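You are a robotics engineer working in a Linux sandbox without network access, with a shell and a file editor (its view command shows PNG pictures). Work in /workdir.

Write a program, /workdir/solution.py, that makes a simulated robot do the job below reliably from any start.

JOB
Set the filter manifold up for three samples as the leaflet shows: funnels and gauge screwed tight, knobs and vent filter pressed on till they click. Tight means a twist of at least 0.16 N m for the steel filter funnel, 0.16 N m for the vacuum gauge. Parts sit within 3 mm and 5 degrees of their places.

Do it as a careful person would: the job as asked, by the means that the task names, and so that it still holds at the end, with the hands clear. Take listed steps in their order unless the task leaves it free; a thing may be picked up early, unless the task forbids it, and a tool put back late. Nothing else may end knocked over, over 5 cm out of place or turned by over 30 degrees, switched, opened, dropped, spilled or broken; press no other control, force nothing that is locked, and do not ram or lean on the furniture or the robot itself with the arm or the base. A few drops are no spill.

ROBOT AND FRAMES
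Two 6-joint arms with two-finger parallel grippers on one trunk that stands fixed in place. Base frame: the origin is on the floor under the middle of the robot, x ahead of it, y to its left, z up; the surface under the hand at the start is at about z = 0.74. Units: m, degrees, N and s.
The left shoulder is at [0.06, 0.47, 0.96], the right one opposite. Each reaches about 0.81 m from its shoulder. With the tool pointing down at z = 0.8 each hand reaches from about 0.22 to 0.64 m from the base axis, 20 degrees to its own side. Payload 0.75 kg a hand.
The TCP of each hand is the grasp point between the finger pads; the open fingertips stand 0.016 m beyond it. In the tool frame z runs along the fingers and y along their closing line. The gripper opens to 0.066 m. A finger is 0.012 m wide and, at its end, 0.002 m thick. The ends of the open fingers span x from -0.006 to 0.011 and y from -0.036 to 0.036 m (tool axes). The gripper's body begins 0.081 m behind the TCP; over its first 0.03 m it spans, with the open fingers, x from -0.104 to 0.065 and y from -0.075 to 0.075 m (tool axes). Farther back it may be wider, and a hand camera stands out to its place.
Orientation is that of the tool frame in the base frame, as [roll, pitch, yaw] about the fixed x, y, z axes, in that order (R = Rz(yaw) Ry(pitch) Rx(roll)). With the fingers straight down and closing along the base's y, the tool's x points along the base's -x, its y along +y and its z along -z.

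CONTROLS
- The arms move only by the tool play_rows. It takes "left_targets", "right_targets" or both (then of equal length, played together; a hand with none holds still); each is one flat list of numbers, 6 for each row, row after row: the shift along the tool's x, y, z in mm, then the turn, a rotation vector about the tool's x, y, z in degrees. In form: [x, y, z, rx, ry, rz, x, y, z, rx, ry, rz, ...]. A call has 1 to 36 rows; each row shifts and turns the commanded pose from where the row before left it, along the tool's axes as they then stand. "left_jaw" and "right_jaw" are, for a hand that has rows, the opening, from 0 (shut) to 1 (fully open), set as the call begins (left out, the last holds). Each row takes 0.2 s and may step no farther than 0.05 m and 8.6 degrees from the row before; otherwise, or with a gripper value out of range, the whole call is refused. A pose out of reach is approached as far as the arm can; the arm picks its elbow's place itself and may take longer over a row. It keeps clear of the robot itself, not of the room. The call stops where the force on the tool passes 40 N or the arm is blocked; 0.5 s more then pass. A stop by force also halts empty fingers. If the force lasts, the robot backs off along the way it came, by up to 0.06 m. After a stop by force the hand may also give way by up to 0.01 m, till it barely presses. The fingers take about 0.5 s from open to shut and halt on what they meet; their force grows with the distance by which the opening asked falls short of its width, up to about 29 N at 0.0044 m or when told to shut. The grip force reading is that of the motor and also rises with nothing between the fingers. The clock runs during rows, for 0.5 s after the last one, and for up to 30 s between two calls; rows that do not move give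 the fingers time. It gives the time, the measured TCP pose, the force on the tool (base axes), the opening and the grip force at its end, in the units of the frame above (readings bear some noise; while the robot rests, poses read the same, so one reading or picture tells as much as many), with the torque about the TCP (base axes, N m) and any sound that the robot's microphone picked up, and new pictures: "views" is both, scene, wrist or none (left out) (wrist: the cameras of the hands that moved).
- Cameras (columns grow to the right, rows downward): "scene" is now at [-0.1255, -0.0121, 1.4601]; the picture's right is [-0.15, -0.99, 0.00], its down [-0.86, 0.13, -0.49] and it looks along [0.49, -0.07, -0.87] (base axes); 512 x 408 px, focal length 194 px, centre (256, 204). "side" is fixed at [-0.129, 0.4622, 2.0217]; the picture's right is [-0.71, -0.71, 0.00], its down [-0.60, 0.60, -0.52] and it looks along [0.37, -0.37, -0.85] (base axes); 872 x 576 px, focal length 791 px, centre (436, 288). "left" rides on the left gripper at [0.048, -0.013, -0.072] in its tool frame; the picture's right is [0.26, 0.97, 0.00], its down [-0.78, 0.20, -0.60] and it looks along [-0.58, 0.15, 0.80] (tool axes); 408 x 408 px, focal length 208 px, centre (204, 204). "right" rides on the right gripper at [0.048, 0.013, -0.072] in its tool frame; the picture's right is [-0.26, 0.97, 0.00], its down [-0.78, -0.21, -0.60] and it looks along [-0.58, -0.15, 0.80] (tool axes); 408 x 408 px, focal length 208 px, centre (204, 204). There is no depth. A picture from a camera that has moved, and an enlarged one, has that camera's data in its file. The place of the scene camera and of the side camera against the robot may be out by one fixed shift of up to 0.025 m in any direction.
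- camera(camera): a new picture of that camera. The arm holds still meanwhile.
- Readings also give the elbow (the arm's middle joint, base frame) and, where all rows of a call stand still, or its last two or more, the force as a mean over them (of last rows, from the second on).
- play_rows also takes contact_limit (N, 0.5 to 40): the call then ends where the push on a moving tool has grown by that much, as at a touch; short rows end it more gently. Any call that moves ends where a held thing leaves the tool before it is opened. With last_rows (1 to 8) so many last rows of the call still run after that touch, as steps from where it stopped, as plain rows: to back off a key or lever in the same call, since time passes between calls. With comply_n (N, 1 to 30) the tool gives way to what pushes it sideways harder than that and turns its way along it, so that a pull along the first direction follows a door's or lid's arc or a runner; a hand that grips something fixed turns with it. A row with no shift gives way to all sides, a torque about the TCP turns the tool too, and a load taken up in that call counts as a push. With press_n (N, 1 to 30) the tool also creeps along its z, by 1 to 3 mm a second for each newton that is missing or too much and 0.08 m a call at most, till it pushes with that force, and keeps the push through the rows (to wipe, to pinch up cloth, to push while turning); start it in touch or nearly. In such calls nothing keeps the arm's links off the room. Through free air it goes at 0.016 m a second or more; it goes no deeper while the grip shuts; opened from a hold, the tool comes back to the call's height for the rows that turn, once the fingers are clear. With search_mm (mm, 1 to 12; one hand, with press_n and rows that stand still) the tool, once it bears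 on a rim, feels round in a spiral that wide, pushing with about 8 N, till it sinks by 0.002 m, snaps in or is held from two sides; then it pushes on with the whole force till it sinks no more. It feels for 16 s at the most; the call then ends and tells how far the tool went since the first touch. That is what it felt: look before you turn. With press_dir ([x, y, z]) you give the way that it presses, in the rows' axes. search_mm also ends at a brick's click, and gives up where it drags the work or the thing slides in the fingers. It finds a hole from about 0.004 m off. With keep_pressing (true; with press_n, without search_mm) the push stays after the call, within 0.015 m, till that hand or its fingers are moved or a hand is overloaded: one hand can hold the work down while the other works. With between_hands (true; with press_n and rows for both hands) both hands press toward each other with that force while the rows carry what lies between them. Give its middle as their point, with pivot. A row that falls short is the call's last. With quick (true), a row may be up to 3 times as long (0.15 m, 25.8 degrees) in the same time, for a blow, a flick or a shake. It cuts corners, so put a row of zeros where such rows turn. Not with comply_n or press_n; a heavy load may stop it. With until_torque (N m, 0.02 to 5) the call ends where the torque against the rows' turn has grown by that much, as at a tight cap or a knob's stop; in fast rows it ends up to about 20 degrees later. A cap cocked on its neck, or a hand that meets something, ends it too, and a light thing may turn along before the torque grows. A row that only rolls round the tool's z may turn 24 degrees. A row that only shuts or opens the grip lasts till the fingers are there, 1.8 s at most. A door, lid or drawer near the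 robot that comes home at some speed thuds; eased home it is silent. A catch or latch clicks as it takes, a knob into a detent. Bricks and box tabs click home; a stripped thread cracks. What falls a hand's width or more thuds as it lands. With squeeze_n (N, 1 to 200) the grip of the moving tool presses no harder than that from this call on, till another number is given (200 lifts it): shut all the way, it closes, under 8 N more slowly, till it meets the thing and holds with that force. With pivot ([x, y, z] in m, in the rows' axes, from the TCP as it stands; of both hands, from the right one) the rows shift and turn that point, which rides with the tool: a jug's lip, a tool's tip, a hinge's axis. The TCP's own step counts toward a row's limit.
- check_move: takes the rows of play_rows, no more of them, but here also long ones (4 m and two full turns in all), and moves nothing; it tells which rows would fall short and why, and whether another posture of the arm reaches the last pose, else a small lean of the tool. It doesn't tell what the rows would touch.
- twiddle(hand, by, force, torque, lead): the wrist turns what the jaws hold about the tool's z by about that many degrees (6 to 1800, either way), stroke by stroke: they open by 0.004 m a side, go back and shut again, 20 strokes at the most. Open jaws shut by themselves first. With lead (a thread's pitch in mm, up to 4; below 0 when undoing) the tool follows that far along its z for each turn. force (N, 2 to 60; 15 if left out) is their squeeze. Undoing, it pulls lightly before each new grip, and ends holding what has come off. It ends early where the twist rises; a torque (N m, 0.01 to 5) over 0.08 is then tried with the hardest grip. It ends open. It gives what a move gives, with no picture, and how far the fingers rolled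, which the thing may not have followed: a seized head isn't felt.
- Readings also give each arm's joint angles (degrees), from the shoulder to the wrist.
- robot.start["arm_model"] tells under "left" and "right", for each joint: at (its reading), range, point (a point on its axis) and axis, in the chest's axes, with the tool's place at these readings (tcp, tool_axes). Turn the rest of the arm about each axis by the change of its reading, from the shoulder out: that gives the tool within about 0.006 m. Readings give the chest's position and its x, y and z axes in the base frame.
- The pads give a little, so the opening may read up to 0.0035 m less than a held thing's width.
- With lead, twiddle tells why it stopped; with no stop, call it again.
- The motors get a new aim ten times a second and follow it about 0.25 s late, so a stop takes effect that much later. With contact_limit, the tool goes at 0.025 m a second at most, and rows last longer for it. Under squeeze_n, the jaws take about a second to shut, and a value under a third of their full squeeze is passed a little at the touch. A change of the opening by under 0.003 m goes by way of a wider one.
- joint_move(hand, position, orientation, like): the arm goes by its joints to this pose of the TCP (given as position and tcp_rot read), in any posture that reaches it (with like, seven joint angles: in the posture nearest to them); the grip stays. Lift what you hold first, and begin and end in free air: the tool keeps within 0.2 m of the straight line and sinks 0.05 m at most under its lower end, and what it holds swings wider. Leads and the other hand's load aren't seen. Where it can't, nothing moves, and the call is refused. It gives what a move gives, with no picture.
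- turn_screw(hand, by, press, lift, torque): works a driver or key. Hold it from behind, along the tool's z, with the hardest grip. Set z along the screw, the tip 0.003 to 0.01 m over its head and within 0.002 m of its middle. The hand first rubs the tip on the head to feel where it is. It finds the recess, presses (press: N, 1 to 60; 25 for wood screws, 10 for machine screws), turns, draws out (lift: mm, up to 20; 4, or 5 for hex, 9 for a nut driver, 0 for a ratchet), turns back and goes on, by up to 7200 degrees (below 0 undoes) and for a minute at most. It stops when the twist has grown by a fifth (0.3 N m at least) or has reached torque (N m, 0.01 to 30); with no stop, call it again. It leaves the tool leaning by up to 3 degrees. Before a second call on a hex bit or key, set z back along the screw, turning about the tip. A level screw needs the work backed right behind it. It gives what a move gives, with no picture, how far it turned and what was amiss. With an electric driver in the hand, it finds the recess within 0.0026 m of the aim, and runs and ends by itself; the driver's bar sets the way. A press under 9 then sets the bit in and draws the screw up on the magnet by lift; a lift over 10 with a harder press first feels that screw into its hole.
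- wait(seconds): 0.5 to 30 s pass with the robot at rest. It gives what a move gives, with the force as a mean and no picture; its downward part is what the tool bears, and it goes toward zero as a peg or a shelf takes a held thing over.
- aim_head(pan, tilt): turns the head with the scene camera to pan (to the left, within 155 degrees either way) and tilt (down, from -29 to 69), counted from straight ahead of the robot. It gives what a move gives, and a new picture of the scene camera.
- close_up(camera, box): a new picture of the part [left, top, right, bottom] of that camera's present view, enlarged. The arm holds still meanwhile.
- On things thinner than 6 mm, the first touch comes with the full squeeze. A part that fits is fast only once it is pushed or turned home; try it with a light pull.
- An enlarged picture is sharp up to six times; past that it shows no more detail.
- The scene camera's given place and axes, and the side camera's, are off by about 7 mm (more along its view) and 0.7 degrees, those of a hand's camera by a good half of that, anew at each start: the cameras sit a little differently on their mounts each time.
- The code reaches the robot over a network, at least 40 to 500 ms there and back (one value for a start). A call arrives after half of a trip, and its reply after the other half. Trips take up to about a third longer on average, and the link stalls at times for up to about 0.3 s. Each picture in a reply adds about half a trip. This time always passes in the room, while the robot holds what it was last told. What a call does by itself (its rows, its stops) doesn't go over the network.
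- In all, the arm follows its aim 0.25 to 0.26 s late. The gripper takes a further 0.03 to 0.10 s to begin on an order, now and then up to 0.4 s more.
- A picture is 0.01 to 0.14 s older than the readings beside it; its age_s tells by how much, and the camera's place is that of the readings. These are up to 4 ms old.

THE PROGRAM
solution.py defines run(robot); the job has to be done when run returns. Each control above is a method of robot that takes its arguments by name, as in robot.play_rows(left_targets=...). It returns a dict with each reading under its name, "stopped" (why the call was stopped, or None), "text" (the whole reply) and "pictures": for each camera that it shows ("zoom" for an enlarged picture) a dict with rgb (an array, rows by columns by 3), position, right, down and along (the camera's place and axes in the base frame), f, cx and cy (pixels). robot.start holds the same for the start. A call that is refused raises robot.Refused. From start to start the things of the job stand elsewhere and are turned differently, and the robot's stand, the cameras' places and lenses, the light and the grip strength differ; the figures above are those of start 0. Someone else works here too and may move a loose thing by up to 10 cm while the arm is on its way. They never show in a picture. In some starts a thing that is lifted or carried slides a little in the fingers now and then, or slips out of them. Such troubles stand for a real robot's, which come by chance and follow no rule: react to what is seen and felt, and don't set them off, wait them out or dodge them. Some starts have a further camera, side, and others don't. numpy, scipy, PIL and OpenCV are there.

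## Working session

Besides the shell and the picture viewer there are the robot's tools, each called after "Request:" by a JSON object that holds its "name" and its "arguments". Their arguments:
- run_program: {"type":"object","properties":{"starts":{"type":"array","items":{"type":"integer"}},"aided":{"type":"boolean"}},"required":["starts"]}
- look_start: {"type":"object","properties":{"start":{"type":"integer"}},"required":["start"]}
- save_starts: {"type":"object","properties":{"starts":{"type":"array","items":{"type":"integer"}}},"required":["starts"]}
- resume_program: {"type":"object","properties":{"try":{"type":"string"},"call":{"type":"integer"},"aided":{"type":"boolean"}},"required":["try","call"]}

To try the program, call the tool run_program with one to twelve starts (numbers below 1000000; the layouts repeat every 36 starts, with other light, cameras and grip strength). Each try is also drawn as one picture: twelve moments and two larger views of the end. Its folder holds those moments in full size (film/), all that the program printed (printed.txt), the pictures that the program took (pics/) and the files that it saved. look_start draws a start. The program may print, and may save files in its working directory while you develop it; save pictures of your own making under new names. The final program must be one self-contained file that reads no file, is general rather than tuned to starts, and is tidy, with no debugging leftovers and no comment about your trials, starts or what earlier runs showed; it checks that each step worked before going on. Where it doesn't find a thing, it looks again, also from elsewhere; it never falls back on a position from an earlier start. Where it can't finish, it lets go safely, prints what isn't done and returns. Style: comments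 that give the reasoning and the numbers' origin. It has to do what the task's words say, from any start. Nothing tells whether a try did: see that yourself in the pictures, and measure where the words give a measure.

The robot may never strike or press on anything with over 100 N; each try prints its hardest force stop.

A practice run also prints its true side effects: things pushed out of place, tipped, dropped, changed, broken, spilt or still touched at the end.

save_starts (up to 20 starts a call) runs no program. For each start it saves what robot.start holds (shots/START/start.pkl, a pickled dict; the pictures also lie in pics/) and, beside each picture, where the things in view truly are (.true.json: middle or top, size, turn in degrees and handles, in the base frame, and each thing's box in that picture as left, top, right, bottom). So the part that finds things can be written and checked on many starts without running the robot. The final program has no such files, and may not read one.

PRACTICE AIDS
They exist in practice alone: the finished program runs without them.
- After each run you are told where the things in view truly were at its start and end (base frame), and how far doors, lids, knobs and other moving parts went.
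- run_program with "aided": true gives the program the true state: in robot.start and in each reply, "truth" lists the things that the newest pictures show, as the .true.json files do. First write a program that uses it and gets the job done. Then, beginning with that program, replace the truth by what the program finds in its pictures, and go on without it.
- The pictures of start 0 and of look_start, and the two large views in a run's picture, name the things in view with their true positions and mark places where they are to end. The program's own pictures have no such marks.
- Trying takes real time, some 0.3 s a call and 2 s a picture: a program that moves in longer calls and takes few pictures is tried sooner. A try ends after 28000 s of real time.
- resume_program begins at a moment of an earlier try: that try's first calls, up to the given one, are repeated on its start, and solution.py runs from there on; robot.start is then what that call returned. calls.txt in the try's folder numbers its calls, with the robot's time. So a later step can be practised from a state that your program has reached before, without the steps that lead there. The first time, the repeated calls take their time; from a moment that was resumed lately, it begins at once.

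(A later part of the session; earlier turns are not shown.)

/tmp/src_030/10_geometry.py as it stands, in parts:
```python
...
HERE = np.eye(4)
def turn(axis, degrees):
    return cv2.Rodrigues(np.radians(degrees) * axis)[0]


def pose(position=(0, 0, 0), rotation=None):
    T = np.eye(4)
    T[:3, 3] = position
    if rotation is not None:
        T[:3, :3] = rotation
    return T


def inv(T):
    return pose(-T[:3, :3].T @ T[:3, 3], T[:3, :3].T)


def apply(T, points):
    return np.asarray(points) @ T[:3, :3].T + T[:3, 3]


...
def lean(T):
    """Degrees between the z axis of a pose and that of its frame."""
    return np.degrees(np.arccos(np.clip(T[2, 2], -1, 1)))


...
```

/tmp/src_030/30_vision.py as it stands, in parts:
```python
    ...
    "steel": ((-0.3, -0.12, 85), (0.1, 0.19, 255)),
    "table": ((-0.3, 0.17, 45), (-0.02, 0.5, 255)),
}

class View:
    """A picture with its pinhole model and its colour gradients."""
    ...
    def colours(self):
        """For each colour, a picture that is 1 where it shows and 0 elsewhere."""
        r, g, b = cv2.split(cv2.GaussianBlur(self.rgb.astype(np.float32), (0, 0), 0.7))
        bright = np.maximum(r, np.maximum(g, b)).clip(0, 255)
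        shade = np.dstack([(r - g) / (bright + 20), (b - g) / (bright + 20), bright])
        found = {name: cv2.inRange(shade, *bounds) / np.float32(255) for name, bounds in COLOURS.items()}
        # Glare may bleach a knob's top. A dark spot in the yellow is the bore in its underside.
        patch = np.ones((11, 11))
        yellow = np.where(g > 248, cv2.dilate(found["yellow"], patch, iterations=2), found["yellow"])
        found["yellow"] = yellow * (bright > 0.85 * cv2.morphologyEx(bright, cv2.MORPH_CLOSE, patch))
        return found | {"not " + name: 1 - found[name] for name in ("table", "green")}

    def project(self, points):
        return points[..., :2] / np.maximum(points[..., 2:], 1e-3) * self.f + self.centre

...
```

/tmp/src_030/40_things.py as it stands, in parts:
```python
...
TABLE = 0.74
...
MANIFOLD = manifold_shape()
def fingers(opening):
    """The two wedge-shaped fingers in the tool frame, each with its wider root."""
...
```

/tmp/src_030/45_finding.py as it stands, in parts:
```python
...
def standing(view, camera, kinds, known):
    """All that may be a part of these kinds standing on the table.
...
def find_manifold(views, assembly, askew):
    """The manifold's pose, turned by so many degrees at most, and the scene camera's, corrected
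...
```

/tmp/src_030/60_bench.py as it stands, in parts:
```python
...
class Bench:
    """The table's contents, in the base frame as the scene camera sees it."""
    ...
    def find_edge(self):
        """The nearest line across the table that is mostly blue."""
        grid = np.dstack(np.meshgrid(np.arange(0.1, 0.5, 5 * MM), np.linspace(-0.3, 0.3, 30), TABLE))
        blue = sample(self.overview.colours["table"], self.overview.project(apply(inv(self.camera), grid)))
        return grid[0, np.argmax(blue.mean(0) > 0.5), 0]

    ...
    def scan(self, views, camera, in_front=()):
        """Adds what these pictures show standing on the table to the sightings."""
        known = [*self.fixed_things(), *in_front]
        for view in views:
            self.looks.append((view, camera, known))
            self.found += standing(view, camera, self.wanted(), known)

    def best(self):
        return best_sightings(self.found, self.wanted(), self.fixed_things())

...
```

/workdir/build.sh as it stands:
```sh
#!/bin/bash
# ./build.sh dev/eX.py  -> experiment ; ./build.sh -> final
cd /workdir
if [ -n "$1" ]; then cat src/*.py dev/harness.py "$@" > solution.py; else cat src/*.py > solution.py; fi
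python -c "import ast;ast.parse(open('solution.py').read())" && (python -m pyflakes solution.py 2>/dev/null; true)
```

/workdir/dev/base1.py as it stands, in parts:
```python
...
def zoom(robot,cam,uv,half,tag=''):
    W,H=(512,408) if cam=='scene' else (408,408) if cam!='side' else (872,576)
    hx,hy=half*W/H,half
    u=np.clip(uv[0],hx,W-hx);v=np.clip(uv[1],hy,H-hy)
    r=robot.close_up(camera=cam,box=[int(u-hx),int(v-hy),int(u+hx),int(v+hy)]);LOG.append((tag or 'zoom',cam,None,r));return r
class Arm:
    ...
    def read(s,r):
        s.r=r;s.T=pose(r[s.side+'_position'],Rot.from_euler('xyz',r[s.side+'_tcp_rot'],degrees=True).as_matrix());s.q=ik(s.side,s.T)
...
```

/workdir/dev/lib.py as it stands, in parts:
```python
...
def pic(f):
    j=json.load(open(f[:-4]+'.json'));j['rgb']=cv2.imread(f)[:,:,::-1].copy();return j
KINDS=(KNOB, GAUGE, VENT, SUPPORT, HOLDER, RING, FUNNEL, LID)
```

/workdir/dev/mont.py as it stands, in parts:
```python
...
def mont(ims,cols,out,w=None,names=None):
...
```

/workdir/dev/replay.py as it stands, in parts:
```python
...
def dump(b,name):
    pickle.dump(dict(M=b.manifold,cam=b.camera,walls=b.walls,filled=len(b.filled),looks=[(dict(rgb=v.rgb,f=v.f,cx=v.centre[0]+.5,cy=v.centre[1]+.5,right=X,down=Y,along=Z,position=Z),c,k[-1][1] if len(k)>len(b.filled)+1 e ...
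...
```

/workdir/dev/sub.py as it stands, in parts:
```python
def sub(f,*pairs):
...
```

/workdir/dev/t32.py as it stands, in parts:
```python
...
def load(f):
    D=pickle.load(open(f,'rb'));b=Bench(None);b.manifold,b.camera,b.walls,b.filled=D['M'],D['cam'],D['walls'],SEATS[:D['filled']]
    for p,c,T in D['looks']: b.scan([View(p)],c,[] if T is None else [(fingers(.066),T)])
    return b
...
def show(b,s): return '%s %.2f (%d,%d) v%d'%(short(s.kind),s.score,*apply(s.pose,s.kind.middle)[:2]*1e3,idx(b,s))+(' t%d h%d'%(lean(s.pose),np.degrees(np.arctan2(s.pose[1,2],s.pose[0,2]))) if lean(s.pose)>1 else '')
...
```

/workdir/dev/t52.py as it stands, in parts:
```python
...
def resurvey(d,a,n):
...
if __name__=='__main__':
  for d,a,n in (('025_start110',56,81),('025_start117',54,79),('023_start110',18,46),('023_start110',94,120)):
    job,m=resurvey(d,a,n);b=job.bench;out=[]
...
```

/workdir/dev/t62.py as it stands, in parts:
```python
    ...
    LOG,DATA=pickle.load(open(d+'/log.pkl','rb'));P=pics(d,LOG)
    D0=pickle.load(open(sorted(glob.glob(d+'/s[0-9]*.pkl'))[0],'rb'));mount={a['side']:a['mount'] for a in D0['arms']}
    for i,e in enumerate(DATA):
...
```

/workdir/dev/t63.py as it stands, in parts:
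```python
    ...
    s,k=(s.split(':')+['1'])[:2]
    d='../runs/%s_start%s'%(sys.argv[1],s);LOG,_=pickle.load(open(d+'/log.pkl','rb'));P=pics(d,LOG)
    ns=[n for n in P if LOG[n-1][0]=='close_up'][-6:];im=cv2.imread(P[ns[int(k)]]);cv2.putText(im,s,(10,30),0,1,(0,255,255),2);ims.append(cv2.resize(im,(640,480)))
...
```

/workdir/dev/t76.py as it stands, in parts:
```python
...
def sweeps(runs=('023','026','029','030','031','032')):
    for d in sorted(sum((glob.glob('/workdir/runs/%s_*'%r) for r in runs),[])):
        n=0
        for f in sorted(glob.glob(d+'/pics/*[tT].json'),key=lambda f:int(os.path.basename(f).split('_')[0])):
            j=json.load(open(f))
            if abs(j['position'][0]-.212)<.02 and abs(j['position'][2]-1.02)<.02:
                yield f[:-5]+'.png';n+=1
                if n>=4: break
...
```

View /tmp/a.png

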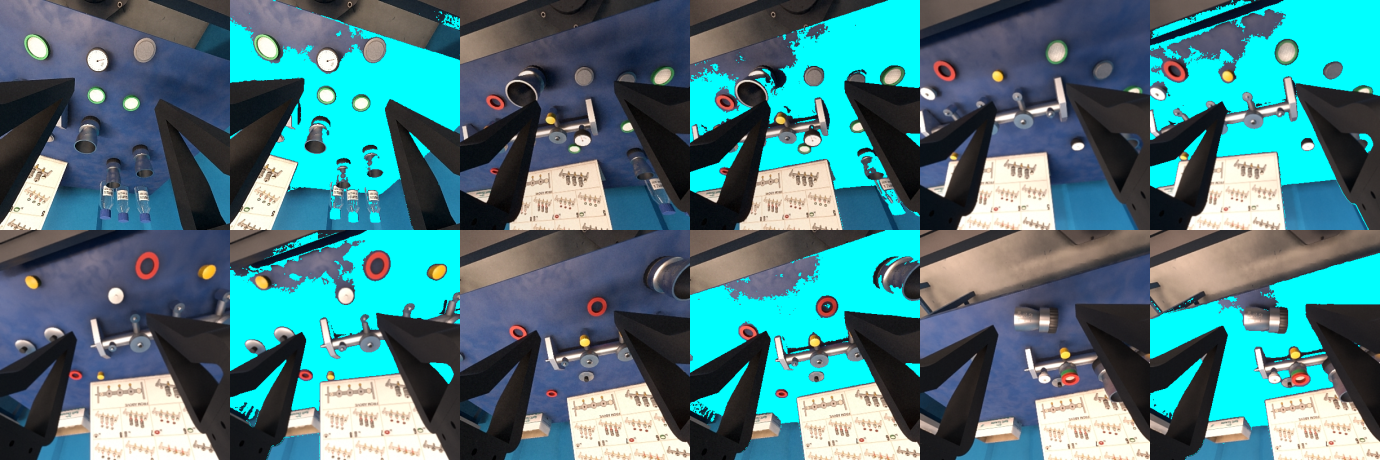

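```bash
cd /workdir && python - <<'EOF'
exec(open('dev/sub.py').read())
sub('src/30_vision.py',
('''    "table": ((-0.3, 0.17, 45), (-0.02, 0.5, 255)),
''','''    "blue": ((-0.3, 0.17, 45), (-0.02, 0.5, 255)),
    "mauve": ((-0.03, 0.12, 60), (0.05, 0.3, 170)),
'''),
('''        return found | {"not "''','''        # The blue table turns mauve where it mirrors the lamp.
        found["table"] = np.maximum(found["blue"], found["mauve"])
        return found | {"not "'''))
EOF
cd dev && python t76.py >/dev/null; cat > t77.py <<'EOF'
# sightings in sweep pictures and first close-ups; run with SRC= to compare
from t76 import *
out={}
for f in sweeps():
    v=View(pic(f));side=1 if f.endswith('left.png') else -1
    mount=pose((0.0483,-side*0.0128,-0.072),turn(Z,side*165.18)@turn(Y,36.64)@turn(Z,-90))
    out[f]=[(s.kind.name,s.score,s.pose[:2,3]) for s in standing(v,v.told,KINDS,[(fingers(.066),v.told@inv(mount))])]
for d in sorted(sum((glob.glob('/workdir/runs/%s_*'%r) for r in ('026','029','030','032')),[])):
    fs=sorted(glob.glob(d+'/pics/00*zoom.png'))[:6];V=[View(pic(f)) for f in fs]
    c='/tmp/man_%s.pkl'%d.split('/')[-1]
    if not os.path.exists(c): r=find_manifold(V,[(MANIFOLD,HERE)],12);pickle.dump(r,open(c,'wb'))
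    b=Bench(None);b.manifold,b.camera=pickle.load(open(c,'rb'));b.scan(V,b.camera)
    b.overview=View(pic(sorted(glob.glob(d+'/pics/00[1-9]_scene.png'))[0]))
    out[d]=[(s.kind.name,s.score,s.pose[:2,3]) for s in b.found]+[('edge',1,np.array([b.find_edge(),0]))]
pickle.dump(out,open(sys.argv[1],'wb'))
EOF
(SRC=/tmp/src_030 python t77.py /tmp/old.pkl &  sleep 20; python t77.py /tmp/new.pkl; wait); cat > t78.py <<'EOF'
from lib import *
A,B=[pickle.load(open('/tmp/%s.pkl'%n,'rb')) for n in('old','new')];ims=[];n=0
for f in A:
    for X_,Y_,tag in((A,B,'lost'),(B,A,'gain')):
        for k,s,p in X_[f]:
            o=max([t for j,t,q in Y_[f] if j==k and norm(p-q)<.004],default=0);n+=s>.3 and tag=='gain'
            if s>.28 and s>o+.06:
                print(tag,f[14:],k,'%.2f vs %.2f'%(s,o),p.round(3))
                if f.endswith('png'):
                    v=View(pic(f));im=cv2.resize(cv2.getRectSubPix(v.rgb[:,:,::-1].copy(),(100,100),tuple(v.project(apply(inv(v.told),np.r_[p,TABLE+.01])))),(150,150));cv2.putText(im,k.split()[-1],(2,14),0,.55,(0,255,255),1);ims.append(im)
print(n);mont(ims,9,'/tmp/b.png',150)
EOF
python t78.py
```

```text
Still running in the background as job /tmp/bash_jobs.1000/b1c1803e73d9 (pid 13162).
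```

View /tmp/a.png

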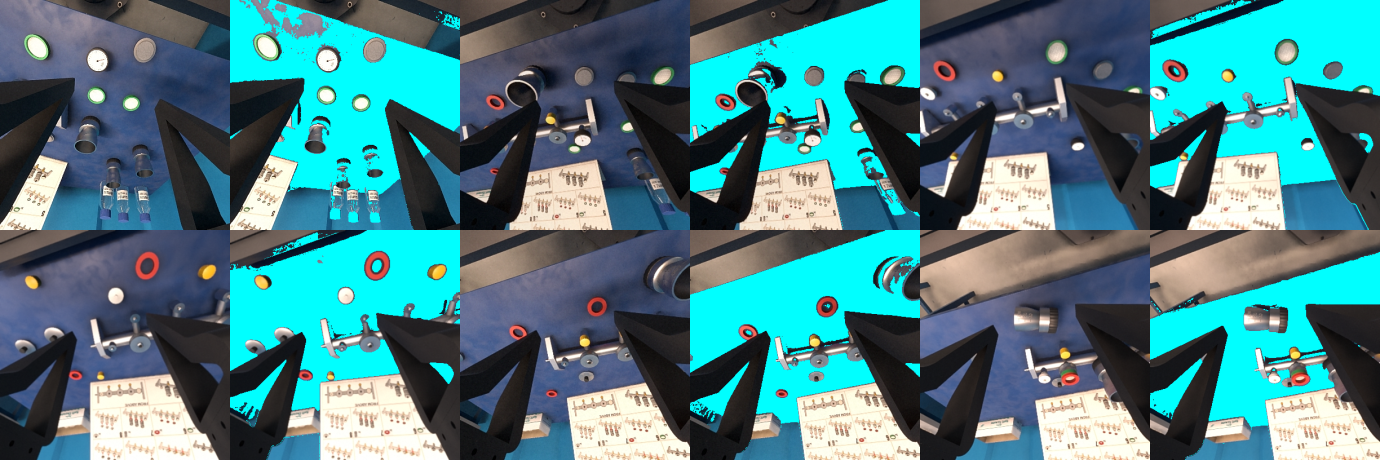

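```bash
cat /tmp/bash_jobs.1000/b1c1803e73d9/stdout | cut -c1-130 | head -60; cat /tmp/bash_jobs.1000/b1c1803e73d9/stderr | tail
```

```text
gain 023_start112/pics/026_right.png valve knob 0.67 vs 0.57 [ 0.277 -0.189]
gain 023_start112/pics/026_right.png vent filter 0.42 vs 0.00 [ 0.27  -0.371]
gain 023_start47/pics/538_right.png valve knob 0.55 vs 0.47 [ 0.452 -0.349]
lost 031_start59/pics/623_right.png funnel lid 0.40 vs 0.00 [ 0.652 -0.362]
gain 031_start59/pics/623_right.png seal ring 0.33 vs 0.26 [ 0.642 -0.414]
gain 031_start61/pics/059_left.png vacuum gauge 0.47 vs 0.35 [0.277 0.155]
gain 031_start61/pics/059_left.png membrane holder 0.83 vs 0.24 [0.293 0.028]
gain 031_start90/pics/102_left.png vent filter 0.33 vs 0.00 [0.269 0.095]
gain 031_start90/pics/102_left.png filter support 0.75 vs 0.44 [0.271 0.093]
gain 031_start92/pics/149_right.png valve knob 0.44 vs 0.37 [ 0.402 -0.094]
gain 032_start28/pics/026_right.png valve knob 0.68 vs 0.42 [ 0.201 -0.281]
gain 032_start29/pics/020_right.png seal ring 1.00 vs 0.39 [ 0.21  -0.721]
gain 032_start29/pics/023_right.png valve knob 0.88 vs 0.26 [ 0.207 -0.473]
gain 032_start29/pics/030_left.png vacuum gauge 0.36 vs 0.00 [0.23  0.111]
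gain 032_start29/pics/030_left.png membrane holder 0.58 vs 0.08 [0.231 0.103]
gain 032_start30/pics/023_right.png valve knob 0.82 vs 0.51 [ 0.224 -0.456]
gain 032_start30/pics/030_left.png vent filter 0.44 vs 0.00 [0.251 0.139]
gain 032_start30/pics/030_left.png filter support 0.31 vs 0.00 [0.231 0.013]
gain 032_start35/pics/200_right.png valve knob 0.55 vs 0.40 [ 0.406 -0.292]
gain 032_start35/pics/202_right.png valve knob 0.49 vs 0.42 [ 0.407 -0.114]
gain 032_start35/pics/202_right.png seal ring 0.94 vs 0.71 [ 0.326 -0.241]
lost 032_start35/pics/206_left.png vent filter 0.34 vs 0.00 [0.353 0.075]
lost 026_start117 edge 1.00 vs 0.00 [0.235 0.   ]
gain 026_start117 edge 1.00 vs 0.00 [0.23 0.  ]
lost 029_start151 edge 1.00 vs 0.00 [0.215 0.   ]
gain 029_start151 edge 1.00 vs 0.00 [0.21 0.  ]
lost 029_start159 edge 1.00 vs 0.00 [0.225 0.   ]
gain 029_start159 vent filter 0.33 vs 0.27 [0.392 0.048]
gain 029_start159 edge 1.00 vs 0.00 [0.22 0.  ]
lost 029_start160 edge 1.00 vs 0.00 [0.23 0.  ]
gain 029_start160 edge 1.00 vs 0.00 [0.225 0.   ]
lost 030_start21 edge 1.00 vs 0.00 [0.225 0.   ]
gain 030_start21 edge 1.00 vs 0.00 [0.22 0.  ]
lost 030_start24 edge 1.00 vs 0.00 [0.245 0.   ]
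gain 030_start24 edge 1.00 vs 0.00 [0.24 0.  ]
2509
```

View /tmp/b.png

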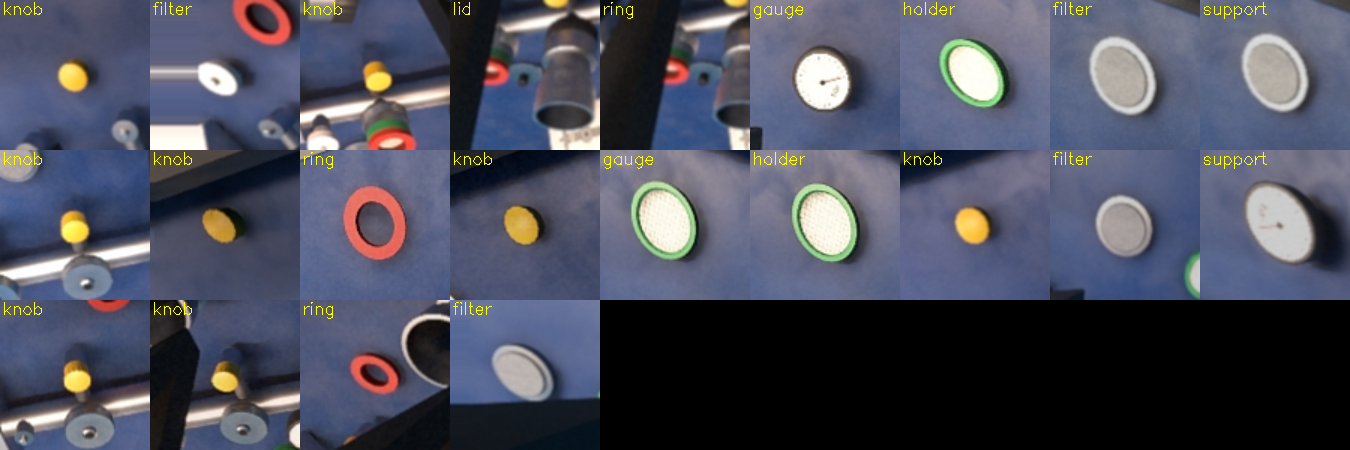

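```bash
cd /workdir/dev && cat > t79.py <<'EOF'
from t52 import *
import re
for d in sorted(sum((glob.glob('/workdir/runs/%s_*'%r) for r in ('026','027','028','029','030','031')),[])):
    L=[l for l in open(d+'/printed.txt') if l.strip()];last=None;done=0
    for i,l in enumerate(L):
        if m:=re.match(r'#(\d+) t=\d+ CLEAR',l): last=int(m[1]);tilted=L[i+1].strip() if 'TILTED' in L[i+1] else None
        if (m:=re.match(r'#(\d+) t=\d+ PLAN',l)) and last:
            n=int(m[1])
            if 'FALLEN' in L[i+1] and tilted and os.path.exists('%s/s%04d.pkl'%(d,n)) and done<2:
                job,miss=resurvey(d.split('/')[-1],last+1,n);done+=1
                print(d[14:],n,tilted[7:40],[show(job.bench,s) for s in job.bench.best() if lean(s.pose)>10],flush=True)
            last=None
EOF
(SRC=/tmp/src_030 timeout 560 python t79.py > /tmp/o.txt 2>&1 & timeout 560 python t79.py > /tmp/n.txt 2>&1; wait); paste -d'\n' /tmp/o.txt /tmp/n.txt | cut -c1-150
```

```text
031_start59 888 funnel lid [0.557, -0.3, 0.754] 1 ['lid 0.35 (485,-890) v13 t47 h-90']
031_start59 888 funnel lid [0.557, -0.3, 0.754] 1 ['lid 0.35 (485,-890) v13 t47 h-90']
031_start59 968 funnel lid [0.557, -0.3, 0.754] 1 ['lid 0.34 (486,-891) v13 t47 h-91']
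031_start59 968 funnel lid [0.557, -0.3, 0.754] 1 ['lid 0.34 (486,-891) v13 t47 h-91']
```

```bash
cd /workdir/dev && grep -c FALLEN ../runs/0[123]*/printed.txt | grep -v ':0' | sed 's/..\/runs\///; s/\/printed.txt//' | tr '\n' ' '; sed -i "s/('026','027','028','029','030','031')/['0%d'%i for i in range(20,32)]/; s/ and tilted and/ and/; s/tilted\[7:40\]/(tilted or '')[7:50]/" t79.py; (SRC=/tmp/src_030 timeout 560 python t79.py > /tmp/o.txt 2>&1 & timeout 560 python t79.py > /tmp/n.txt 2>&1; wait); echo; paste -d'\n' /tmp/o.txt /tmp/n.txt | cut -c1-150
```

```text
019_start45:4 020_start47:1 020_start75:3 020_start86:2 023_start47:1 031_start59:9 031_start61:7 031_start92:1 033_start29:1 
Traceback (most recent call last):
Traceback (most recent call last):
  File "/workdir/dev/t79.py", line 10, in <module>
  File "/workdir/dev/t79.py", line 10, in <module>
    job,miss=resurvey(d.split('/')[-1],last+1,n);done+=1
  File "/workdir/dev/t52.py", line 13, in resurvey
  File "/workdir/dev/t52.py", line 13, in resurvey
    m=b.take_stock();b.find_fallen();return job,m
  File "/tmp/src_030/60_bench.py", line 152, in find_fallen
  File "/workdir/src/60_bench.py", line 152, in find_fallen
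    self.found += fallen(view, camera, missing, known + upright, self.edge - 0.025)
TypeError: unsupported operand type(s) for -: 'NoneType' and 'float'
TypeError: unsupported operand type(s) for -: 'NoneType' and 'float'
```

```bash
cd /workdir/dev && sed -i 's/m=b.take_stock();b.find_fallen()/b.edge=b.edge or .22;m=b.take_stock();b.find_fallen()/' t52.py && cat > t79.py <<'EOF'
from t52 import *
import re
for d in sorted(sum((glob.glob('/workdir/runs/%s_*'%r) for r in ('019','020','023','031')),[])):
    L=[l for l in open(d+'/printed.txt') if l.strip()];S=sorted(int(f[-8:-4]) for f in glob.glob(d+'/s[0-9]*.pkl'));last=None;done=0
    for i,l in enumerate(L):
        if m:=re.match(r'#(\d+) t=\d+ CLEAR',l): last=int(m[1])
        if 'FALLEN' in l and last and done<3 and '59' not in d:
            n=next(s for s in S if s>last);done+=1
            try: job,miss=resurvey(d.split('/')[-1],last+1,n);print(d[14:],n,[show(job.bench,s) for s in job.bench.best() if lean(s.pose)>10],flush=True)
            except Exception as e: print(d[14:],repr(e))
            last=None
for d,a,n in (('025_start110',56,81),('025_start117',54,79)):
    job,miss=resurvey(d,a,n);print(d,n,[show(job.bench,s) for s in job.bench.best() if lean(s.pose)>10],flush=True)
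EOF
(SRC=/tmp/src_030 timeout 560 python t79.py > /tmp/o.txt 2>&1 & timeout 560 python t79.py > /tmp/n.txt 2>&1; wait); echo; paste -d'\n' /tmp/o.txt /tmp/n.txt | cut -c1-150
```

```text
019_start45 59 ['funnel 0.50 (211,-35) v9 t96 h154']
019_start45 59 ['funnel 0.54 (211,-35) v9 t96 h154']
019_start45 90 ['funnel 0.44 (210,-35) v9 t94 h155']
019_start45 90 ['funnel 0.45 (211,-35) v9 t94 h155']
020_start47 443 ['funnel 0.59 (367,-5) v6 t89 h77']
020_start47 443 ['funnel 0.60 (367,-5) v6 t89 h77']
020_start75 407 ['funnel 0.64 (556,-17) v6 t90 h40']
020_start75 407 ['funnel 0.64 (556,-17) v6 t90 h40']
020_start75 574 ['funnel 0.65 (555,-17) v6 t90 h39']
020_start75 574 ['funnel 0.65 (555,-16) v6 t90 h40']
020_start75 629 ['funnel 0.65 (555,-17) v6 t90 h40']
020_start75 629 ['funnel 0.66 (555,-16) v6 t89 h39']
020_start86 450 ['funnel 0.58 (288,164) v0 t91 h110']
020_start86 450 ['funnel 0.59 (288,164) v0 t90 h111']
023_start47 501 ['funnel 0.66 (315,-383) v1 t91 h-107']
023_start47 501 ['funnel 0.65 (315,-383) v1 t91 h-107']
031_start61 54 ['knob 0.77 (307,-290) v1 t94 h124']
031_start61 54 ['knob 0.77 (307,-290) v1 t94 h124']
031_start61 207 ['gauge 0.64 (231,98) v0 t32 h-166']
031_start61 207 ['gauge 0.64 (231,98) v0 t32 h-166']
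031_start61 266 ['gauge 0.61 (231,98) v0 t32 h-165']
031_start61 266 ['gauge 0.68 (234,96) v9 t174 h54']
```

```bash
cd /workdir; diff -r src /tmp/src_030; cmp solution.py /tmp/final_v1.py && echo "solution.py = validated v1"; grep -v '^$' runs/031_start61/printed.txt | grep -E -A2 "PLAN gauge|Setback.*gauge" | grep -v -E "missing|^--|CLEAR" | cut -c1-130 | head -40
```

```text
diff -r src/30_vision.py /tmp/src_030/30_vision.py
15,16c15
<     "blue": ((-0.3, 0.17, 45), (-0.02, 0.5, 255)),
<     "mauve": ((-0.03, 0.12, 60), (0.05, 0.3, 170)),
---
>     "table": ((-0.3, 0.17, 45), (-0.02, 0.5, 255)),
50,51d48
<         # The blue table turns mauve where it mirrors the lamp.
<         found["table"] = np.maximum(found["blue"], found["mauve"])
solution.py = validated v1
#167 t=430 PLAN gauge cost 5.6 L0 yaw -30->90 [261.5 150.6]  
   #170 fit sight_part gauge sh 0.86 n 143 sur 0.5 [-0.3 -1.3  0.6  0.   0.1  0. ]
   #172 fit sight_part gauge sh 0.72 n 162 sur 0.7 [-0.2  0.1  0.4  0.1  0.1  0. ]
Setback: INJECTED drop of gauge.
#207 t=541 PLAN gauge cost 7.5 L37 yaw 15->-75 [239.8 100. ] via [415. 323.] 
   FALLEN 32 -> 0
   #210 fit sight_part gauge sh 0.44 n 71 sur 5.2 [ -2.   -3.4  -9.8  -0.9 -14.1  -2.2]
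Setback: the vacuum gauge is not where it was.
Setback: no vacuum gauge is in sight and in reach.
#266 t=778 PLAN gauge cost 8.3 L37 yaw 15->-75 [239.8 100.2] via [415.  322.9] 
   FALLEN 32 -> 0
   #269 fit sight_part gauge sh 0.34 n 55 sur 4.3 [ -3.4  -4.3  -9.   -3.9 -10.    0.1]
Setback: the vacuum gauge is not where it was.
#298 t=906 PLAN gauge cost 9.0 L37 yaw 15->-75 [239.9 100.1] via [415.  322.8] 
   FALLEN 33 -> 0
   #301 fit sight_part gauge sh 0.38 n 61 sur 5.0 [ -3.4  -0.2 -10.7  -0.2  -4.    6.7]
Setback: the vacuum gauge is not where it was.
Setback: no vacuum gauge is in sight and in reach.
#357 t=1135 PLAN gauge cost 31.0 L-130 yaw 120->-180 [234.2  97.4] via [275.  338.4] 
   FALLEN 174 -> 90
   #359 fit sight_part gauge sh 0.59 n 110 sur 2.0 [-3.1  1.9  1.7  6.4  1.2 -0.1]
#370 t=1198 PLAN gauge cost 17.8 L48 yaw 0->-90 [275.  338.4] via [415.  322.8] 
   FALLEN 90 -> 0
   #373 fit sight_part gauge sh 0.48 n 81 sur 2.1 [-1.3  6.  -6.   0.8  4.6  4. ]
#383 t=1234 PLAN gauge cost 5.7 L0 yaw 60->90 [415.  322.8]  
   #385 fit sight_part gauge sh 0.96 n 160 sur 0.8 [ 0.4 -4.1  0.   0.   0.  -0. ]
   #387 fit sight_part gauge sh 0.93 n 208 sur 0.8 [-0.1 -0.3 -0.5 -0.1  0.   0. ]
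```

```bash
cd /workdir && ./build.sh && cp solution.py /tmp/final_v2.py && diff /tmp/final_v1.py solution.py; awk 'length>110' solution.py | wc -l
```

```text
238c238,239
<     "table": ((-0.3, 0.17, 45), (-0.02, 0.5, 255)),
---
>     "blue": ((-0.3, 0.17, 45), (-0.02, 0.5, 255)),
>     "mauve": ((-0.03, 0.12, 60), (0.05, 0.3, 170)),
271a273,274
>         # The blue table turns mauve where it mirrors the lamp.
>         found["table"] = np.maximum(found["blue"], found["mauve"])
0
```

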